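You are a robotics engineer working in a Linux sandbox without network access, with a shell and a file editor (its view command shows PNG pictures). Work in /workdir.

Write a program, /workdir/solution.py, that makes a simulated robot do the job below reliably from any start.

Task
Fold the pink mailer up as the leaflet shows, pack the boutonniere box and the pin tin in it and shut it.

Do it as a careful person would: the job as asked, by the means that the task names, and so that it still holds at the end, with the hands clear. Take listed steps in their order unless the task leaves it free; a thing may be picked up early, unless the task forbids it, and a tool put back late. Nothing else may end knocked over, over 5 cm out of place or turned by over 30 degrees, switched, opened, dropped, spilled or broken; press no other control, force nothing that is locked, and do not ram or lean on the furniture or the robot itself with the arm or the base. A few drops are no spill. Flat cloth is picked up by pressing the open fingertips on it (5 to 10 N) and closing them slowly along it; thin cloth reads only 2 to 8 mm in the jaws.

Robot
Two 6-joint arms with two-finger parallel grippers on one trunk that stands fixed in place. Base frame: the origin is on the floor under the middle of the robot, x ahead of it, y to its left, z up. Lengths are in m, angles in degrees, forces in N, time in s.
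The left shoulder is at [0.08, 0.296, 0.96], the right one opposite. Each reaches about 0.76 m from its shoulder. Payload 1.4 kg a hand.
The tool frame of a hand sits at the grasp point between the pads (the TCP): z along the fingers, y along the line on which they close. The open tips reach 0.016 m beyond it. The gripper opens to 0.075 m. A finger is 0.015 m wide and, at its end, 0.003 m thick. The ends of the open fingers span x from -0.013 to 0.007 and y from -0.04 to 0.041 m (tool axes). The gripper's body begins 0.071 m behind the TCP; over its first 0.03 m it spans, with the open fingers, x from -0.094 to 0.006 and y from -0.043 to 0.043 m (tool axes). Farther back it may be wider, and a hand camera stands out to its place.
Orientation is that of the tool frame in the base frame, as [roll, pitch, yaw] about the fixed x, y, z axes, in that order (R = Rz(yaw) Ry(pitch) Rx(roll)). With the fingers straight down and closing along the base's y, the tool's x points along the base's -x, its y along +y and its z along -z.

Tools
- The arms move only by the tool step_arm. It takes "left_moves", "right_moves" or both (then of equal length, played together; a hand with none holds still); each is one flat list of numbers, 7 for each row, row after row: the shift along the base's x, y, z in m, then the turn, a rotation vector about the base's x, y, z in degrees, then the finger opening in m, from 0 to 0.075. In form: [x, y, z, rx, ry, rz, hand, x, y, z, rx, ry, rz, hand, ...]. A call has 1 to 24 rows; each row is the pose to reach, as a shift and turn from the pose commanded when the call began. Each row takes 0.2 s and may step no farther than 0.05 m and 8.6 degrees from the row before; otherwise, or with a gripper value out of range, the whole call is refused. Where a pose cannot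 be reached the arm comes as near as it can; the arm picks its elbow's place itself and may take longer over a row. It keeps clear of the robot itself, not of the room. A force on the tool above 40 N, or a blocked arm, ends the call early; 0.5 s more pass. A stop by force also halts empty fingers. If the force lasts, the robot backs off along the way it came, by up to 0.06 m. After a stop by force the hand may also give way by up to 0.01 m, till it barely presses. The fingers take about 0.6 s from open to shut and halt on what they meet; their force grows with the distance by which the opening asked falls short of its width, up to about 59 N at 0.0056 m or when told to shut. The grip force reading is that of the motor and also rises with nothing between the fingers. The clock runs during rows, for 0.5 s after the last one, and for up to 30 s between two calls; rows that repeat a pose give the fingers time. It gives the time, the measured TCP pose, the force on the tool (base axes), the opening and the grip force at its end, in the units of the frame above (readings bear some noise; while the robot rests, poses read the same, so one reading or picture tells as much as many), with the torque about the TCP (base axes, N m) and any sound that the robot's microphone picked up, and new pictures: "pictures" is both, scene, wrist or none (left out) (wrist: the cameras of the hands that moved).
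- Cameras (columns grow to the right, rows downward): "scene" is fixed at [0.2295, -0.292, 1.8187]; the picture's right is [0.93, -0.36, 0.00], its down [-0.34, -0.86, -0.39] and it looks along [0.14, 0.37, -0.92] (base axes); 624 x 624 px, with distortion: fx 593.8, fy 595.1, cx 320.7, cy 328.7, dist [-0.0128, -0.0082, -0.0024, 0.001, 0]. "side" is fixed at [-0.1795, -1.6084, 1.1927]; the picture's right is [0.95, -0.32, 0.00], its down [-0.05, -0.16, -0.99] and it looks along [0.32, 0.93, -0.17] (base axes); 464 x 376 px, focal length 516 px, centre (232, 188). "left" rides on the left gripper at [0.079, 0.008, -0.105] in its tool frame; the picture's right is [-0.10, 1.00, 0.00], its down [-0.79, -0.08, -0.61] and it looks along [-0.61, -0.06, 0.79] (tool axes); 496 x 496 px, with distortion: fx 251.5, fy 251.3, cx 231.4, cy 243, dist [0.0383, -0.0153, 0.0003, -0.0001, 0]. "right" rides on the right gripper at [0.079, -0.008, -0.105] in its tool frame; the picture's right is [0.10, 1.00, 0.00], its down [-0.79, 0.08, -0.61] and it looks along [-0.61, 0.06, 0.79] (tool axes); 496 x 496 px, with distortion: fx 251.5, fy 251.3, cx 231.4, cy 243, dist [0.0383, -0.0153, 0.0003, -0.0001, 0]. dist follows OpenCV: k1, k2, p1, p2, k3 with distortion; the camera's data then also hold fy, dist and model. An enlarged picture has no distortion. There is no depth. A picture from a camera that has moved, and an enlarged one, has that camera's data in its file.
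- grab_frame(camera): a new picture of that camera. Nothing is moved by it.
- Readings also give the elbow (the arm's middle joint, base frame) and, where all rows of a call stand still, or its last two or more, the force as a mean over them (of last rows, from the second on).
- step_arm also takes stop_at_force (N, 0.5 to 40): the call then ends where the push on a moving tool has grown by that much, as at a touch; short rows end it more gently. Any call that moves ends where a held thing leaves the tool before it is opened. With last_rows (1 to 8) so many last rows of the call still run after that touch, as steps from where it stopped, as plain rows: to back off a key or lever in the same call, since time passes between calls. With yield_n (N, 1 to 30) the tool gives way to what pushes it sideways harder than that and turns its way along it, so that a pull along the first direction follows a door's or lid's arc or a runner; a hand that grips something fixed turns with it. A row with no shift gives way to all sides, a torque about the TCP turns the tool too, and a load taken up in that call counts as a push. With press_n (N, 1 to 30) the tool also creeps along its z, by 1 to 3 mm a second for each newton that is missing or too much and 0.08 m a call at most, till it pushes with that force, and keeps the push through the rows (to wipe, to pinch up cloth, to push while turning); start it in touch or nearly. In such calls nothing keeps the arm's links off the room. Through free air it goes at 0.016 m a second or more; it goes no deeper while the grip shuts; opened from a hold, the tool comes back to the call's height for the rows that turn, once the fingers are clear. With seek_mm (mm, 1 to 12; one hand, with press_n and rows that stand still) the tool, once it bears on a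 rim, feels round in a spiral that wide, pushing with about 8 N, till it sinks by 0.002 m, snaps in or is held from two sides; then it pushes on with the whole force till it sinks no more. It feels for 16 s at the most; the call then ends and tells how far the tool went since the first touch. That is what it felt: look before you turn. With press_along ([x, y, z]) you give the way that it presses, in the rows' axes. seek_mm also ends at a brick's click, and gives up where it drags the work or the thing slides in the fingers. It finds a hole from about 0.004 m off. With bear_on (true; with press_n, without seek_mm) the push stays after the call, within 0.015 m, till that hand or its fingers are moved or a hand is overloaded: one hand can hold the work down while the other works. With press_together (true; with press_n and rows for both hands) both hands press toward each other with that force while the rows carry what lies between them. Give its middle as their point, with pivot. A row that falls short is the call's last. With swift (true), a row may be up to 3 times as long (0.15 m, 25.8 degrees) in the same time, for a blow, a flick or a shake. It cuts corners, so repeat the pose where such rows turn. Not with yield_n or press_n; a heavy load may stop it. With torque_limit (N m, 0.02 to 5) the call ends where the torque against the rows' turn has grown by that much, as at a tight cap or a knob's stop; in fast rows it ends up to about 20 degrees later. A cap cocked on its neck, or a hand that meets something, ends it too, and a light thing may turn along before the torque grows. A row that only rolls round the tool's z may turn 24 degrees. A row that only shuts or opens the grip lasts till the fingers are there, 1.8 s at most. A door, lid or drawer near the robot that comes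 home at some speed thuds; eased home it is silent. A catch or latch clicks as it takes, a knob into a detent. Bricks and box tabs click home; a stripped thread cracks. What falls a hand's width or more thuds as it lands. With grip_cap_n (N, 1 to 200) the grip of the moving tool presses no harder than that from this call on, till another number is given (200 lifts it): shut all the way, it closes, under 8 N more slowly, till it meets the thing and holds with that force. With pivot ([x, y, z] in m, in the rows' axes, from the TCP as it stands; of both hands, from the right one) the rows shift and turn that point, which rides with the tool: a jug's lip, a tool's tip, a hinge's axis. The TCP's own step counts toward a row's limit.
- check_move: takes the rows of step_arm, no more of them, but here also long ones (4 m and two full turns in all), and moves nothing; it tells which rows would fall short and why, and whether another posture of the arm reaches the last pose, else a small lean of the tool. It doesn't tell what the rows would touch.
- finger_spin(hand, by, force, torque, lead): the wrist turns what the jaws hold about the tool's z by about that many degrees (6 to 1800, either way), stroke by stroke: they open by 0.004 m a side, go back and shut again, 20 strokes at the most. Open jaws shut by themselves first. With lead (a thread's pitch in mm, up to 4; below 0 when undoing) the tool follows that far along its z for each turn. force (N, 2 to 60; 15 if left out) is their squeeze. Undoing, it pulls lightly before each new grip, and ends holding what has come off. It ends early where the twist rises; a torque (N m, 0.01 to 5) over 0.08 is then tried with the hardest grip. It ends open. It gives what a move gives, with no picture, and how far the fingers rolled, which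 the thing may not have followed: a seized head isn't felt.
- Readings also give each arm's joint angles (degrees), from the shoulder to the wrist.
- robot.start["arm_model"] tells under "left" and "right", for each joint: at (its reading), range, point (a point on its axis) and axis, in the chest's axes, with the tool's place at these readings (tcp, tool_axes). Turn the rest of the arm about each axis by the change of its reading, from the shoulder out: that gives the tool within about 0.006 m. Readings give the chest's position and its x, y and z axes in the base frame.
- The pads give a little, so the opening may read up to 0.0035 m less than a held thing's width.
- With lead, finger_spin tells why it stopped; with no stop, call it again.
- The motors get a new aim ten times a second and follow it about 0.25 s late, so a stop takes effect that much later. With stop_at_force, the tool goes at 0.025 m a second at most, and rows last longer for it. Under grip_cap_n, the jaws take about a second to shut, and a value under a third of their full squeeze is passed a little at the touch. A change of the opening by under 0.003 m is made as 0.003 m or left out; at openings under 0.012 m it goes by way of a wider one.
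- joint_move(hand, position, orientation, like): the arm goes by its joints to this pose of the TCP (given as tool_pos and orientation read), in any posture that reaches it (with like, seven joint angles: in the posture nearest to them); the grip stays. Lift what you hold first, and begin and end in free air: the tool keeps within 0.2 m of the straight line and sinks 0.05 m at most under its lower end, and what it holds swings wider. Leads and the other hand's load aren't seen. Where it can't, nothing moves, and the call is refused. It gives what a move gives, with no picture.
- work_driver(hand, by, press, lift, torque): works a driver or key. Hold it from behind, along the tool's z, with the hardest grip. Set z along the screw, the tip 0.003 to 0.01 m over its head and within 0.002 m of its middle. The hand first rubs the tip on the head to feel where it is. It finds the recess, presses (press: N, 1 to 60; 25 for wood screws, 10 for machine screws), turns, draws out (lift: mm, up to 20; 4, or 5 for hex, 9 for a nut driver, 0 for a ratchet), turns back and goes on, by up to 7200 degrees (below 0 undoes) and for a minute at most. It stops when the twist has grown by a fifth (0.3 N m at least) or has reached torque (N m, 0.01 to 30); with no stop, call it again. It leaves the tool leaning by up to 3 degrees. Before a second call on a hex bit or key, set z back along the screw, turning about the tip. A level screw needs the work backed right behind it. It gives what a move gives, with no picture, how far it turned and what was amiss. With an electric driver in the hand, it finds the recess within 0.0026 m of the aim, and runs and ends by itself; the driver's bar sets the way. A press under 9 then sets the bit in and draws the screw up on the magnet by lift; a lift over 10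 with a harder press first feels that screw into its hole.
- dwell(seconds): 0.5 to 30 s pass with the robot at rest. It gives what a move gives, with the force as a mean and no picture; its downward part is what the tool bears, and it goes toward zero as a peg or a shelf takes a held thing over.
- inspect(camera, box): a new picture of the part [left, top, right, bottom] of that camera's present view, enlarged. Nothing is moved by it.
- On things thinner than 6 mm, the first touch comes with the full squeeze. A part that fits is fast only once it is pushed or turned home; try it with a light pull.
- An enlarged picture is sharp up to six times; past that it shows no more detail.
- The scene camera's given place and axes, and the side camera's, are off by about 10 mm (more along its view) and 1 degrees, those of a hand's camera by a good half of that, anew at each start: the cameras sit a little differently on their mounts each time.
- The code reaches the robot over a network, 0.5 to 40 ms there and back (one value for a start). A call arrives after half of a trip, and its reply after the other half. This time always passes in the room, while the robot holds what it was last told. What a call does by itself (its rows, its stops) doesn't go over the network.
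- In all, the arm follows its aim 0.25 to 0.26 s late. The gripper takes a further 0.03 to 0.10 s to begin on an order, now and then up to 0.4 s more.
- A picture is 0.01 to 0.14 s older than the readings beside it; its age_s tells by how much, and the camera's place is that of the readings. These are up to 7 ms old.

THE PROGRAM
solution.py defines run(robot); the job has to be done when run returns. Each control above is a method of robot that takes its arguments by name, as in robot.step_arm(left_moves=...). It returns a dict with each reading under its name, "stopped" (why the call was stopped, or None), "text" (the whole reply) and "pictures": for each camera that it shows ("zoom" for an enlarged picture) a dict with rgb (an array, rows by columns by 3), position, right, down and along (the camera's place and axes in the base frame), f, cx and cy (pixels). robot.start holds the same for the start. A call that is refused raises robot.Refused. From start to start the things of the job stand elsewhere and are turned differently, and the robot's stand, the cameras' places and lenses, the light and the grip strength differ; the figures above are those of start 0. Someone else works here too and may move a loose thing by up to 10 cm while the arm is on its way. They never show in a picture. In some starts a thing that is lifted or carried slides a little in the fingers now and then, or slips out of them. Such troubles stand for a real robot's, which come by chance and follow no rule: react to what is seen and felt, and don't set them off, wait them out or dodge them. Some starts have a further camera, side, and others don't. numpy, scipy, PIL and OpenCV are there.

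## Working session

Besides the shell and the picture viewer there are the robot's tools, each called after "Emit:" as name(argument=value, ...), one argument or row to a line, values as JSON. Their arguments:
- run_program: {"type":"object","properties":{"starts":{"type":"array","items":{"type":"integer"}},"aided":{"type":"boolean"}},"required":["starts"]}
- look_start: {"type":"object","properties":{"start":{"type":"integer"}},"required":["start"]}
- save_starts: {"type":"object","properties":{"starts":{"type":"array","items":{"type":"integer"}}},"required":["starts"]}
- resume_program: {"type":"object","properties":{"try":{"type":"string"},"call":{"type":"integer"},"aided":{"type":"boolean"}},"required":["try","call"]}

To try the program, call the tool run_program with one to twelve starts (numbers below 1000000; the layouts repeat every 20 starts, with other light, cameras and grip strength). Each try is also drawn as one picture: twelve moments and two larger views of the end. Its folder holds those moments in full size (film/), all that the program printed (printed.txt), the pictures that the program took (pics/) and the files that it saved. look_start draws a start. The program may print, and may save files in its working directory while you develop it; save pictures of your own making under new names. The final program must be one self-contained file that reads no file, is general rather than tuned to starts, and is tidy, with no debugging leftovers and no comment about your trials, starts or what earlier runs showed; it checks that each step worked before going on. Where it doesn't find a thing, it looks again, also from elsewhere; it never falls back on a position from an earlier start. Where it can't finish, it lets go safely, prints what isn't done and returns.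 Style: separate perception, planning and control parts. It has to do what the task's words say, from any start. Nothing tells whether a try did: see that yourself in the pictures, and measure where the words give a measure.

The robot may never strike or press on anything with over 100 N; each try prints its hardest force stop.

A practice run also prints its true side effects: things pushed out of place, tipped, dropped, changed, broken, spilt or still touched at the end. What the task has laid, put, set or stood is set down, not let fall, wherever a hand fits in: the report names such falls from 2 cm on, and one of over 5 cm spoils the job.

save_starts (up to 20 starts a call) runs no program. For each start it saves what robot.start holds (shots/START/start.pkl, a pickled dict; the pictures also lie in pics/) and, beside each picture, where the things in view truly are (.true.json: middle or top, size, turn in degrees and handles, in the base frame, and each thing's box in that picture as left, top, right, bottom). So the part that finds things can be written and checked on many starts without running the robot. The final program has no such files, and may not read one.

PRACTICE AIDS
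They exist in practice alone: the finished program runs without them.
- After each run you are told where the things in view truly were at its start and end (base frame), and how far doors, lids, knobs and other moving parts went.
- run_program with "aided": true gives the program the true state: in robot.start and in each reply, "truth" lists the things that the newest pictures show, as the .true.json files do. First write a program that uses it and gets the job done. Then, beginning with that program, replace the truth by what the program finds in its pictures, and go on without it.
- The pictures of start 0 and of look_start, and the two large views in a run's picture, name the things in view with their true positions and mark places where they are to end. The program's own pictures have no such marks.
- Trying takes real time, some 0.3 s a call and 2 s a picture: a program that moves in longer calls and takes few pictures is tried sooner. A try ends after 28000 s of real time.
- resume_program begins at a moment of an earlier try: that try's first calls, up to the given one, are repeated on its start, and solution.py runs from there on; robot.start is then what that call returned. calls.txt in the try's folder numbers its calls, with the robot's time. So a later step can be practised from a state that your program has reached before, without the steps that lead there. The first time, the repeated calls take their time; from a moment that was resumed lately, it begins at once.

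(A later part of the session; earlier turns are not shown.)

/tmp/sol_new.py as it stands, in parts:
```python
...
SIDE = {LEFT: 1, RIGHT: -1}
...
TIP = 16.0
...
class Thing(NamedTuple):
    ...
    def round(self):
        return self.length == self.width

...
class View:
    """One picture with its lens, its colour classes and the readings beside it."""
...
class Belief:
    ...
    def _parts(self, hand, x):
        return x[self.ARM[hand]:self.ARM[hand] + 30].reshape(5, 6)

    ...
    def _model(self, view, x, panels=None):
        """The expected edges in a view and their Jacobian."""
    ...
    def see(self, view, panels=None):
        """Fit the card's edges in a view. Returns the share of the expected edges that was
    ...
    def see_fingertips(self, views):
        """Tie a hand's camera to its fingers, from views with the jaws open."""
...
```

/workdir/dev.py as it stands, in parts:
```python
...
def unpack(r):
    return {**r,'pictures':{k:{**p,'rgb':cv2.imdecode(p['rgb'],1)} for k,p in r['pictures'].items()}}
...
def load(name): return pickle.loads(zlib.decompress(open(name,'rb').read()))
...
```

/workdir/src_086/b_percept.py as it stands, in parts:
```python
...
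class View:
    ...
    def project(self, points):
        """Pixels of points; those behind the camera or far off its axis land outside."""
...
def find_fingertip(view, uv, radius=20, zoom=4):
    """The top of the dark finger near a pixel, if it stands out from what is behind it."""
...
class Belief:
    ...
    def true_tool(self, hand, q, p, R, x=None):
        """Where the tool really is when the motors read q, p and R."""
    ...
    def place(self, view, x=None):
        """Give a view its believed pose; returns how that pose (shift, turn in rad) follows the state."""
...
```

View /workdir/m72.png

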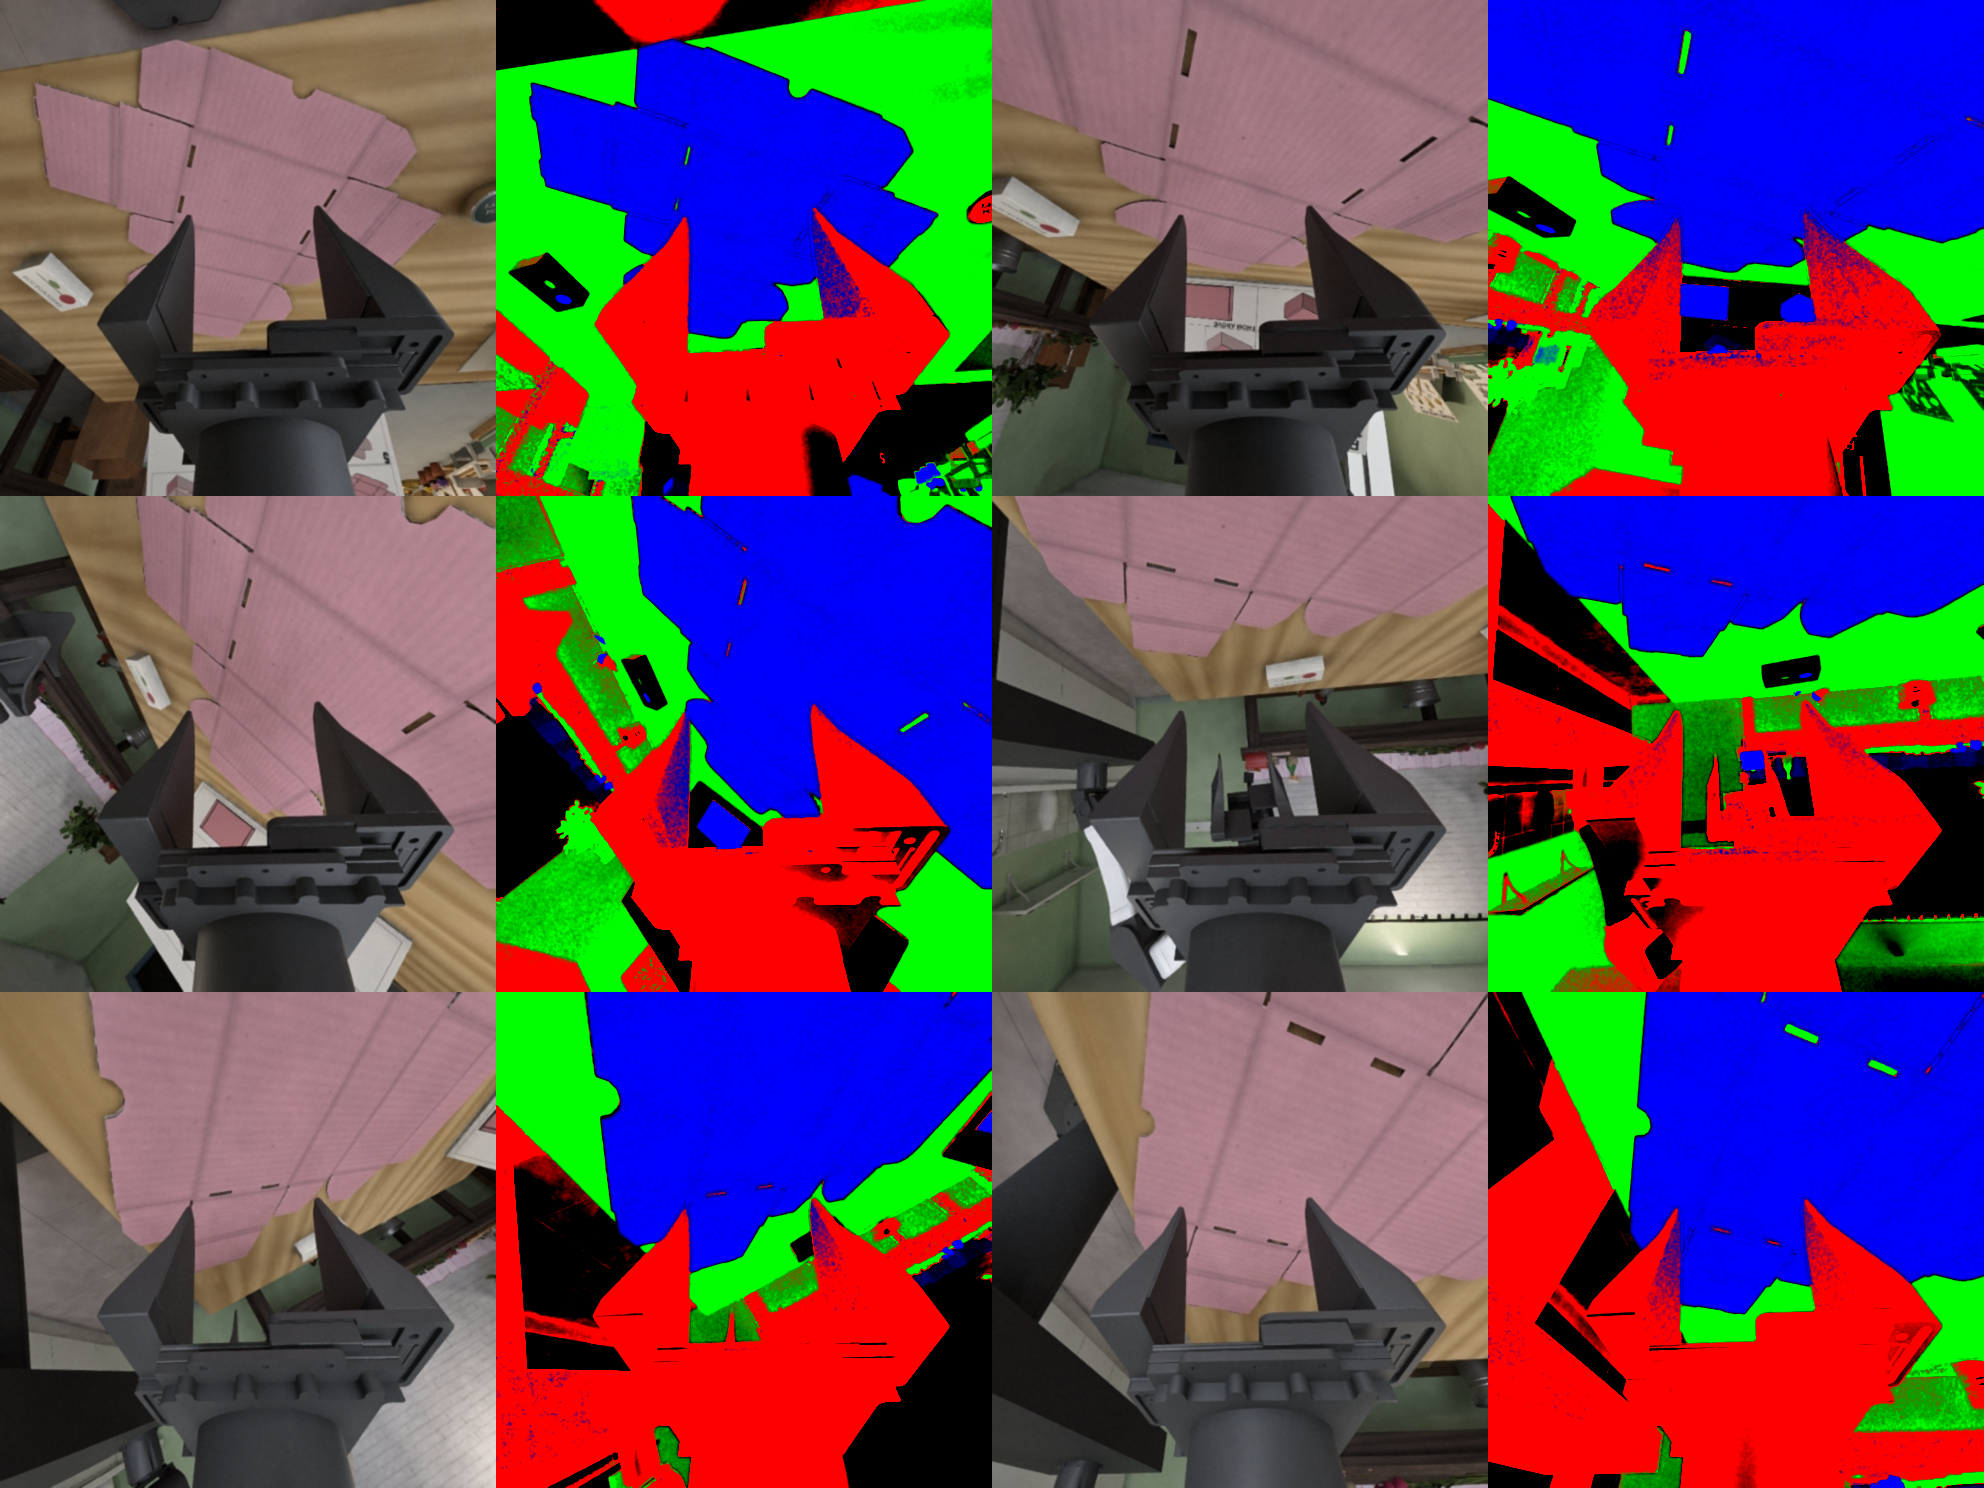

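```bash
cd /workdir && sed -n '/^class View/,/    def project/p' src/b_percept.py; sed -n '/^def find_steps/,/^def /p' src/b_percept.py; sed -n '/^class Belief/,/    def see(self/p' src/b_percept.py | head -150
```

```text
class View:
    """One picture with its lens, its colour classes and the readings beside it."""

    def __init__(self, camera, picture, reply):
        self.hand = camera if camera in SIDE else None
        self.arm = read_arm(reply, camera) if self.hand else None
        self.width = reply[camera + "_width"] * 1000 if self.hand else None
        self.given = (np.array(picture["position"]) * 1000,
                      rotation(rotvec(np.array([picture[k] for k in ("right", "down", "along")], float).T)))
        self.position, self.axes = self.given
        self.focal = vec(picture["f"], picture.get("fy", picture["f"]))
        self.centre = vec(picture["cx"], picture["cy"])
        self.distortion = picture.get("dist", [0] * 5)
        self.size = vec(*picture["rgb"].shape[1::-1])
        self.rgb = cv2.GaussianBlur(picture["rgb"].astype(np.float32), (0, 0), 0.7)
        r, g, b = cv2.split(self.rgb)
        total = r + g + b + 30
        self.magenta = r + b - 2 * g
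        self.pink = np.clip((self.magenta / total - 0.035) / 0.08, 0, 1)
        self.wood = np.clip(((g - b) / total - 0.035) / 0.04, 0, 1) * (1 - self.pink)
        known = self.pink + self.wood > 0.7
        self.light = total / (np.median(total[known]) if known.any() else total.mean())
        plain = np.clip(1 - 1.5 * (self.pink + self.wood), 0, 1)
        self.robot = plain * np.clip((0.72 - self.light) / 0.1, 0, 1) if self.hand else plain
        table = self.wood > 0.7 if (self.wood > 0.7).any() else total > 0
        self.blue = (b + 10) / (np.median(b[table]) + 10)
        self.bare = self.wood * ((g - b) / total > 0.62 * np.median(((g - b) / total)[table]))
        self.warm = np.clip(1 + ((r - g) / total - np.median(((r - g) / total)[table])) / 0.08, -0.3, 1.1)
        self.white = np.clip((self.blue - 1.25) / 0.35, 0, 1) * (1 - self.pink)

    def carried(self, reply):
        """This view's lens at the place to which the hand has since carried it."""
        view = copy(self)
        if self.hand:
            view.arm = read_arm(reply, self.hand)
            turn = view.arm[2] @ self.arm[2].T
            view.given = view.arm[1] + turn @ (self.given[0] - self.arm[1]), turn @ self.given[1]
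        return view

    def local(self, points):
        return (np.atleast_2d(points) - self.position) @ self.axes

    def project(self, points):
def find_steps(view, uv, normals, band, reach):
    """Search along each normal for a step from pink; gives offsets and whether one was found."""
    offsets = np.arange(-np.ceil(reach.max()) - 3, np.ceil(reach.max()) + 3.1, 0.5)
    line = uv[:, None] + normals[:, None] * offsets[None, :, None]
    pink, magenta = sample(view.pink, line), sample(view.magenta, line)
    offsets, line = offsets[6:-6], line[:, 6:-6]
    inner = (pink[:, :-12] + pink[:, 2:-10] + pink[:, 4:-8]) / 3
    outer = np.minimum(pink[:, 8:-4], pink[:, 10:-2])
    slope = (magenta[:, 5:-7] - magenta[:, 7:-5]) / (np.abs(magenta[:, 2:-10]) + 12)
    past = line + normals[:, None] * (band[:, None, None] + 4)
    valid = (inner > 0.6) & (outer < 0.6) & (sample(view.robot, past) < 0.5) & view.holds(line)
    ratio = offsets[None] / reach[:, None]
    score = np.where(valid & (np.abs(ratio) <= 1), (inner - outer) * slope.clip(0, 0.8) * (1 - 0.5 * ratio ** 2), 0)
    best = score.argmax(1).clip(1, len(offsets) - 2)
    rows = np.arange(len(best))
    a, b, c = (slope[rows, best + i] for i in (-1, 0, 1))
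    fine = np.where(2 * b > a + c, 0.25 * (c - a) / np.maximum(2 * b - a - c, 1e-6), 0).clip(-0.5, 0.5)
    return offsets[best] + fine, score[rows, best] > 0.06


def find_fingertip(view, uv, radius=20, zoom=4):
class Belief:
    """Iterated Kalman filter over the mailer's pose and hinges, the scene camera's pose and,
    for each arm, its camera mount, joint offsets, sag, footing and a local remainder."""

    POSE, HINGE, SCENE = slice(0, 3), slice(3, 19), slice(19, 25)
    ARM = {LEFT: 25, RIGHT: 55}
    LOCAL = vec(0.7, 0.7, 0.7, 0.18, 0.18, 0.18)

    def __init__(self, chains):
        self.chains, self.outline, self.faces = chains, Outline(), [face_points(k) for k in NAMES]
        arm = np.r_[[4] * 3, [0.6] * 3, [1.7] * 6, [0.3, 0.3, 0.3, 0.6, 0.6, 0.6], [3] * 3, [0.4] * 3, self.LOCAL]
        spread = np.r_[50, 50, 20, [0.05] * 16, [10] * 3, [0.8] * 3, arm, arm]
        self.x, self.P = np.zeros(len(spread)), np.diag(spread ** 2)
        self.seen_at = {hand: chain.rest for hand, chain in chains.items()}

    def clone(self):
        twin = copy(self)
        twin.adopt(self)
        return twin

    def adopt(self, other):
        self.x, self.P, self.seen_at = other.x.copy(), other.P.copy(), dict(other.seen_at)

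    # ---- what is believed

    @property
    def angles(self):
        return dict(zip(HINGES, self.x[self.HINGE]))

    @property
    def pose(self):
        return self.x[self.POSE].copy()

    def frames(self, x):
        angles, heading, origin = dict(zip(HINGES, x[self.HINGE])), rz(x[2]), vec(x[0], x[1], TABLE)
        return [(heading @ R, origin + heading @ t) for R, t in (panel_frame(angles, k) for k in NAMES)]

    def _parts(self, hand, x):
        return x[self.ARM[hand]:self.ARM[hand] + 30].reshape(5, 6)

    def _nearness(self, hand, q):
        return np.exp(-norm(q - self.seen_at[hand]) / 40)

    def true_tool(self, hand, q, p, R, x=None):
        """Where the tool really is when the motors read q, p and R."""
        chain = self.chains[hand]
        _, offsets, sag, footing, local = self._parts(hand, self.x if x is None else x)
        p, R = chain.shifted(q, offsets + sag * chain.weight(q), p, R)
        local = local * self._nearness(hand, q)
        lean = rotation(footing[3:])
        p = chain.points[0] + lean @ (p - chain.points[0]) + footing[:3] + local[:3]
        return p, rotation(local[3:]) @ lean @ R

    def command(self, hand, goal, goal_axes, q=None, rounds=3):
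        """What the motors must read for the tool to be truly at a pose: joint angles, TCP and axes."""
        p, R = goal, goal_axes
        for _ in range(rounds):
            q = self.chains[hand].inverse(p, R, q)[0]
            true, true_axes = self.true_tool(hand, q, p, R)
            p, R = p + goal - true, goal_axes @ true_axes.T @ R
        return q, p, R

    def place(self, view, x=None):
        """Give a view its believed pose; returns how that pose (shift, turn in rad) follows the state."""
        x = self.x if x is None else x
        position, axes = view.given
        G, radian = np.zeros((6, len(x))), np.pi / 180
        if view.hand is None:
            view.position, view.axes = position + x[self.SCENE][:3], rotation(x[self.SCENE][3:]) @ axes
            G[:, self.SCENE] = np.diag([1, 1, 1, radian, radian, radian])
            return G
        q, p, R = view.arm
        chain, mount = self.chains[view.hand], self._parts(view.hand, x)[0]
        tool, tool_axes = self.true_tool(view.hand, q, p, R, x)
        view.position = tool + tool_axes @ (R.T @ (position - p) + mount[:3])
        view.axes = tool_axes @ rotation(mount[3:]) @ R.T @ axes

        def turns(about, spin):
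            return np.vstack([np.cross(spin, view.position - about).T, spin.T]) * radian

        def shifts(ways):
            return np.vstack([ways, np.zeros((3, 3))])

        joints = turns(*chain.forward(q)[2:])
        G[:, self.ARM[view.hand]:self.ARM[view.hand] + 30] = np.hstack([
            shifts(tool_axes), turns(view.position, tool_axes.T), joints, joints * chain.weight(q),
            shifts(np.eye(3)), turns(chain.points[0], np.eye(3)), shifts(np.eye(3)), turns(tool, np.eye(3))])
        return G

    # ---- what the robot's own actions are expected to change

    def _reset(self, index, value, spread):
        self.P[index, :] = self.P[:, index] = 0
        self.x[index], self.P[index, index] = value, spread ** 2

    def expect(self, hinge, angle, spread):
        self._reset(3 + HINGES.index(hinge), angle, spread)

    def expect_pose(self, pose, shift, turn):
        for index, (value, spread) in enumerate(zip(pose, (shift, shift, turn))):
            self._reset(index, value, spread)

    def loosen(self, shift=0.0, turn=0.0, **hinges):
        self.P[self.POSE, self.POSE] += np.diag([shift ** 2, shift ** 2, turn ** 2])
        for hinge, spread in hinges.items():
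            index = 3 + HINGES.index(hinge)
            self.P[index, index] += spread ** 2

    def spread(self, hinge):
        index = 3 + HINGES.index(hinge)
        return np.sqrt(self.P[index, index])

    def _renew_local(self, view):
        """The local remainder of an arm's error is forgotten as the arm moves away."""
        keep = 0.9 * self._nearness(view.hand, view.arm[0])
        part = slice(self.ARM[view.hand] + 24, self.ARM[view.hand] + 30)
        self.x[part] *= keep
        self.P[part, :] *= keep
        self.P[:, part] *= keep
        self.P[part, part] += np.diag(self.LOCAL ** 2) * (1 - keep ** 2)
        self.seen_at[view.hand] = view.arm[0]

    # ---- measurements

    def _model(self, view, x, panels=None):
        """The expected edges in a view and their Jacobian."""
        G, frames = self.place(view, x), self.frames(x)
        points, uv, normals, band, panel = self.outline.edges(frames, view, panels)
        pull = view.pull(points, normals)
        J = -np.hstack([pull, np.cross(points - view.position, pull)]) @ G
        J[:, :2] += pull[:, :2]
        J[:, 2] += np.radians(np.cross(points - [x[0], x[1], 0], pull)[:, 2])
        for i, (hinge, (R, t)) in enumerate(zip(HINGES, frames[1:])):
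            lever = np.cross(points - R @ PIVOT[hinge] - t, pull) @ (R @ AXIS[hinge])
            J[:, 3 + i] += np.radians(lever) * self.outline.moved_by[panel, i]
        return uv, normals, band, J, norm(pull, 1)

    def see(self, view, panels=None):
```

```bash
cd /workdir && cat > t72f.py <<'EOF'
import sys; sys.argv=sys.argv[:1]
from dev import *
for run in ('72','32','12'):
  job,*_=load(f'runs/089_start{run}/ck1.z')
  pre,shots=pickle.load(open(f'runs/089_start{run}/cal1.pkl','rb')); b=job.belief
  for mode in ('plain','wide'):
    b.x,b.P=pre[0].copy(),pre[1].copy()
    if mode=='wide':
        for h in SIDE:
            i=np.arange(6)+b.ARM[h]+6; b.P[i,i]=3.0**2
    V={h:[View(h,unpack(r)['pictures'][h],r) for r in shots] for h in SIDE}
    for h in SIDE: b.see_fingertips(V[h])
    for k in range(2):
        sh=np.array([[b.see(v) for v in pair] for pair in zip(*V.values())])
        print(run,mode,k,(sh.T*100).round().astype(int).tolist(),b.pose,'off',b._parts('left',b.x)[1],'sag',b._parts('left',b.x)[2],'mount',b._parts('left',b.x)[0])
    if run=='72' and mode=='plain':
        ims=[]
        for v in V['left']:
            uv=b._model(v,b.x)[0]; im=v.rgb[...,::-1].astype(np.uint8).copy()
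            for p in uv: cv2.circle(im,tuple(np.round(p).astype(int)),1,(0,255,0),-1)
            ims.append(im)
        cv2.imwrite('m72.png',np.vstack([np.hstack(ims[k:k+3]) for k in (0,3)]))
        print([v.arm[0] for v in V['left']])
EOF
python3 t72f.py
```

```text
72 plain 0 [[91, 79, 6, 9, 73, 61], [79, 86, 92, 92, 93, 89]] [418.3 145.3 -25.3] off [ 1.2 -1.5  1.7  0.4  1.4  3.7] sag [ 0.  -0.2 -0.   0.9  0.2  0. ] mount [ 3.1 -2.9 -5.5 -0.2  0.5  4. ]
72 plain 1 [[92, 69, 54, 5, 87, 60], [80, 84, 93, 96, 94, 89]] [420.9 143.3 -25.6] off [ 1.4 -1.4  1.1  0.6  1.7  3.8] sag [ 0.  -0.1 -0.2  1.2  1.2  0. ] mount [ 3.2 -2.2 -5.9  0.1  0.6  4.1]
[array([25. , 26.7, 95.1, 58.1, 89.7, 24.7]), array([ 24.5,  22.9, 118.7,  11.7,  91.4,  26.1]), array([  1.5,  31.9, 110.8,  28.3,  45.9,   7.3]), array([ 12.9,  22. , 103.7,  41.4,  46.3, -71.5]), array([ 28.9,   7. , 146.9,  -6.7,  79.4, -63.8]), array([ 27.6,  27.9, 107.9,  41.7,  85.3, -62.8])]
72 wide 0 [[92, 78, 74, 8, 86, 60], [79, 84, 93, 93, 94, 89]] [424.4 140.7 -25.8] off [1.5 0.1 0.2 1.  1.3 3.6] sag [ 0.  -0.2 -0.3  1.1  1.1 -0. ] mount [ 3.4 -2.7 -5.8 -0.1  0.4  4.1]
72 wide 1 [[92, 66, 67, 6, 86, 57], [78, 83, 93, 94, 94, 89]] [424.  140.4 -25.9] off [ 1.6 -0.2 -0.   1.   1.4  3.8] sag [ 0.  -0.1 -0.2  1.3  1.4 -0. ] mount [ 3.4 -2.  -6.1  0.1  0.5  4.2]
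32 plain 0 [[91, 91, 96, 98, 100, 84], [80, 89, 94, 94, 93, 88]] [420.8 145.6 -25.4] off [ 0.9  0.2 -0.4  0.1  1.8 -1.2] sag [ 0.  -0.   0.1  0.5  0.6 -0. ] mount [-1.7 -3.7  3.5 -0.3  0.5 -0.5]
32 plain 1 [[92, 92, 96, 98, 100, 84], [80, 91, 94, 94, 93, 88]] [420.3 145.5 -25.4] off [ 0.9  0.3 -0.4  0.1  1.8 -1.2] sag [ 0.  -0.   0.1  0.5  0.9 -0.1] mount [-1.5 -3.8  3.3 -0.3  0.4 -0.5]
32 wide 0 [[91, 91, 95, 98, 99, 84], [79, 88, 95, 92, 93, 87]] [421.2 145.4 -25.4] off [ 1.   0.4 -0.6  0.1  1.9 -1.2] sag [ 0.  -0.   0.1  0.5  0.6 -0. ] mount [-1.7 -3.8  3.5 -0.3  0.5 -0.5]
32 wide 1 [[92, 92, 97, 98, 99, 84], [80, 89, 94, 93, 93, 87]] [420.6 145.4 -25.4] off [ 1.   0.4 -0.6  0.1  1.8 -1.2] sag [ 0.  -0.   0.1  0.5  0.8 -0.1] mount [-1.5 -3.8  3.3 -0.3  0.4 -0.5]
12 plain 0 [[96, 98, 96, 96, 99, 72], [93, 96, 96, 96, 98, 84]] [419.4 144.8 -25.4] off [ 1.1 -0.1 -0.2 -0.2  1.8 -0.7] sag [ 0.  -0.   0.1  0.5  1.1 -0. ] mount [-3.6  3.9 18.  -0.2  1.  -0. ]
12 plain 1 [[96, 98, 95, 96, 99, 72], [92, 96, 96, 96, 98, 84]] [418.7 145.2 -25.4] off [ 1.   0.  -0.1 -0.3  1.8 -0.7] sag [ 0.  -0.   0.2  0.5  1.4 -0.1] mount [-3.2  4.  17.7 -0.2  0.9  0. ]
12 wide 0 [[97, 97, 96, 97, 99, 72], [93, 96, 95, 96, 98, 84]] [419.5 144.6 -25.4] off [ 1.2  0.  -0.3 -0.2  1.8 -0.7] sag [ 0.  -0.   0.2  0.5  1.1 -0. ] mount [-3.5  3.9 18.  -0.2  0.9 -0. ]
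12 wide 1 [[96, 98, 95, 98, 99, 72], [93, 96, 96, 96, 98, 84]] [418.8 145.  -25.4] off [ 1.1  0.1 -0.2 -0.3  1.8 -0.7] sag [ 0.  -0.   0.2  0.5  1.4 -0.1] mount [-3.2  4.  17.7 -0.2  0.9  0. ]
```

View /workdir/m72.png

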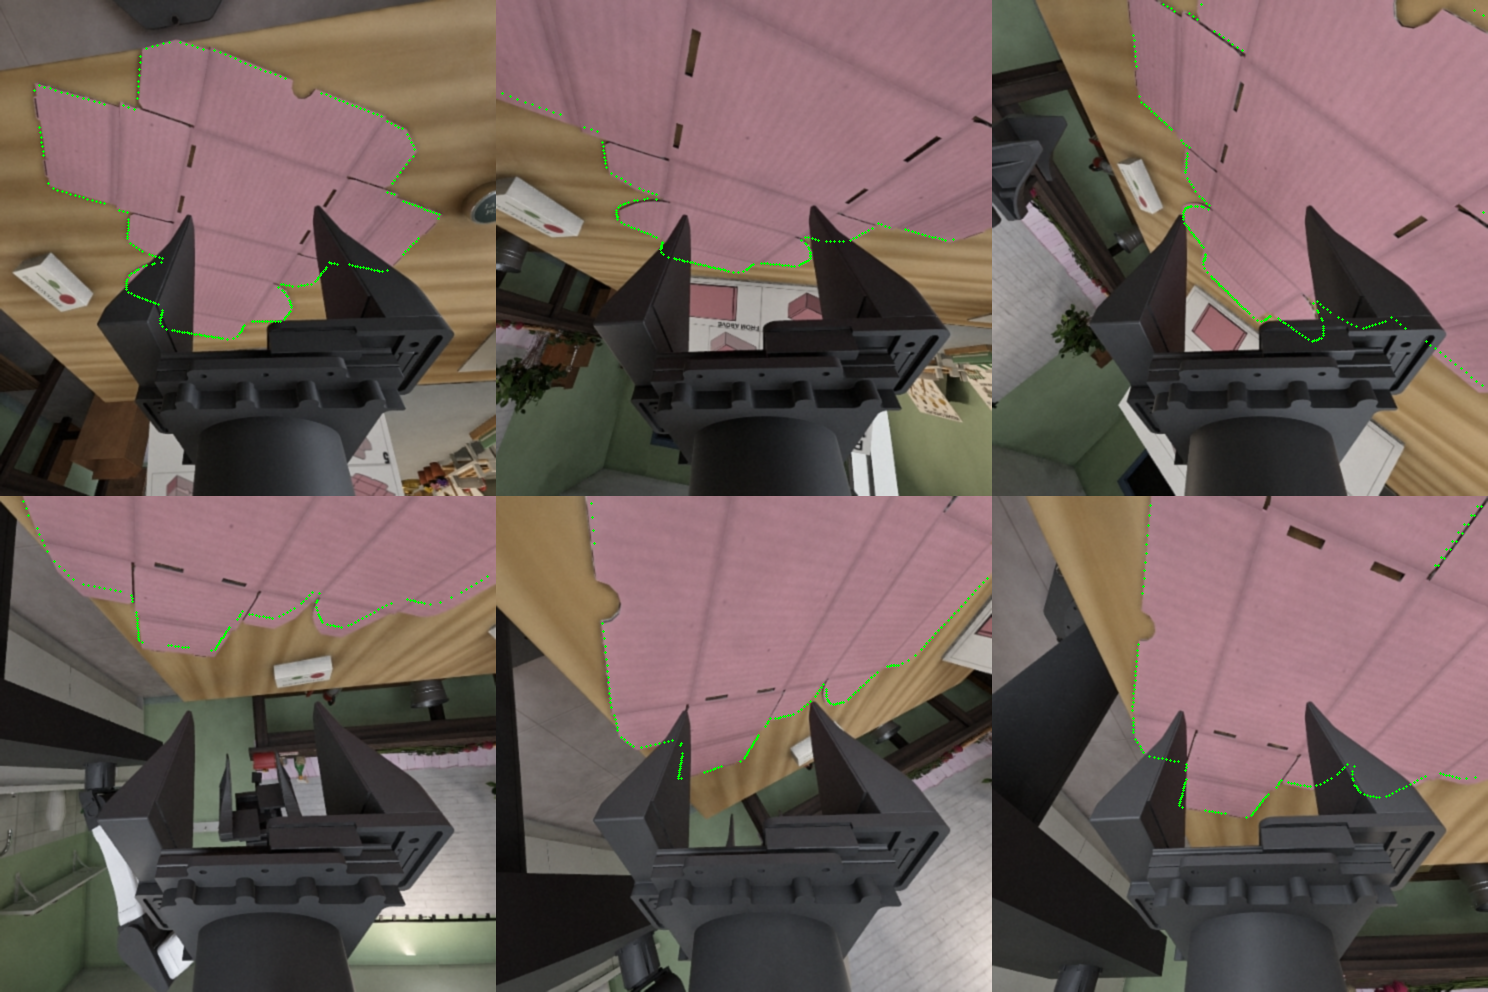

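```bash
cd /workdir && sed -n '/^def find_fingertip/,/^class /p' src/b_percept.py | head -50; cat > t72g.py <<'EOF'
import sys; sys.argv=sys.argv[:1]
from dev import *
rows=[]
for run in ('72','32','12'):
  job,*_=load(f'runs/089_start{run}/ck1.z')
  pre,shots=pickle.load(open(f'runs/089_start{run}/cal1.pkl','rb')); b=job.belief
  b.x,b.P=pre[0].copy(),pre[1].copy()
  for h in SIDE:
    ims=[];errs=[]
    for r in shots:
        v=View(h,unpack(r)['pictures'][h],r); b.place(v); tool,axes=b.true_tool(h,*v.arm)
        tips = tool + np.array([(6, s * (v.width / 2 + 1.2), TIP) for s in (-1, 1)]) @ axes.T
        for e in v.project(tips):
            f=find_fingertip(v,e); errs.append(None if f is None else np.round(f-e,1).tolist())
            x0,y0=(e-26).round().astype(int); im=cv2.resize(v.rgb[y0:y0+52,x0:x0+52,::-1].astype(np.uint8),None,fx=3,fy=3,interpolation=cv2.INTER_CUBIC)
            cv2.circle(im,tuple(((e-[x0,y0]+.5)*3).round().astype(int)),2,(0,255,0),-1)
            if f is not None: cv2.circle(im,tuple(((f-[x0,y0]+.5)*3).round().astype(int)),2,(0,255,255),-1)
            ims.append(im)
    print(run,h,errs[::2],errs[1::2]); rows.append(np.hstack(ims))
cv2.imwrite('m72.png',np.vstack(rows))
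EOF
python3 t72g.py
```

```text
def find_fingertip(view, uv, radius=20, zoom=4):
    """The top of the dark finger near a pixel, if it stands out from what is behind it."""
    u, v = np.round(uv).astype(int)
    patch = cv2.resize(view.light[v - radius:v + 2 * radius, u - radius:u + radius], None,
                       fx=zoom, fy=zoom, interpolation=cv2.INTER_CUBIC)
    dark, bright = np.percentile(patch[-10 * zoom:], 15), np.median(patch[:zoom * radius])
    labels = cv2.connectedComponents((patch < (dark + bright) / 2).astype(np.uint8))[1]
    if bright < 1.4 * dark or not labels[-1].any():
        return None
    rows, columns = np.nonzero(labels == np.bincount(labels[-1][labels[-1] > 0]).argmax())
    if rows.min() == 0:
        return None
    column = columns[rows < rows.min() + 2 * zoom].mean()
    return vec(u - radius + (column + 0.5) / zoom - 0.5, v - radius + rows.min() / zoom - 0.5)


class Belief:
72 left [[18.4, 5.2], [18.9, 6.0], [-20.1, -11.0], [18.7, 6.4], [18.7, 7.0], [19.0, 7.1]] [[11.7, -3.8], [12.5, -3.5], [13.0, -4.2], [11.5, -3.4], [11.2, -1.7], [11.8, -1.2]]
72 right [[2.6, -1.9], [2.6, -2.6], [2.2, -2.6], [13.0, 35.9], [4.1, -3.3], [4.2, -2.8]] [[-2.7, -1.3], [-2.5, -1.1], [-2.9, -1.2], [-0.6, -1.9], [-0.9, -2.5], [-0.8, -1.7]]
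32 left [[2.4, 2.9], [2.6, 2.4], [2.7, 2.1], [1.0, 2.0], [0.7, 1.7], [1.0, 1.1]] [[6.8, 3.1], [7.3, 2.2], [7.5, 3.0], [5.7, 3.3], [5.5, 1.5], [6.1, 1.2]]
32 right [[8.0, 0.2], [7.5, -0.2], [6.1, -0.0], [7.3, 0.1], [8.8, 1.7], [7.7, 0.9]] [[5.9, -0.6], [5.5, -0.6], [4.3, -0.4], [5.2, -0.7], [5.7, 1.2], [5.3, 0.4]]
12 left [[-16.4, 13.2], [-15.2, 15.9], [-14.9, 16.4], [-16.1, 17.6], [-17.3, 17.2], [-16.2, 18.0]] [[0.1, 15.4], [0.7, 15.8], [0.8, 15.7], [9.9, 14.7], [-2.7, 16.6], [-1.3, 17.1]]
12 right [[17.4, 6.0], [17.3, 5.7], [16.2, 5.3], [18.6, 5.9], [18.1, 2.2], [17.8, 5.8]] [[18.5, 5.5], [0.6, 30.3], [18.5, 4.8], None, [-12.1, 6.4], [19.0, 5.5]]
```

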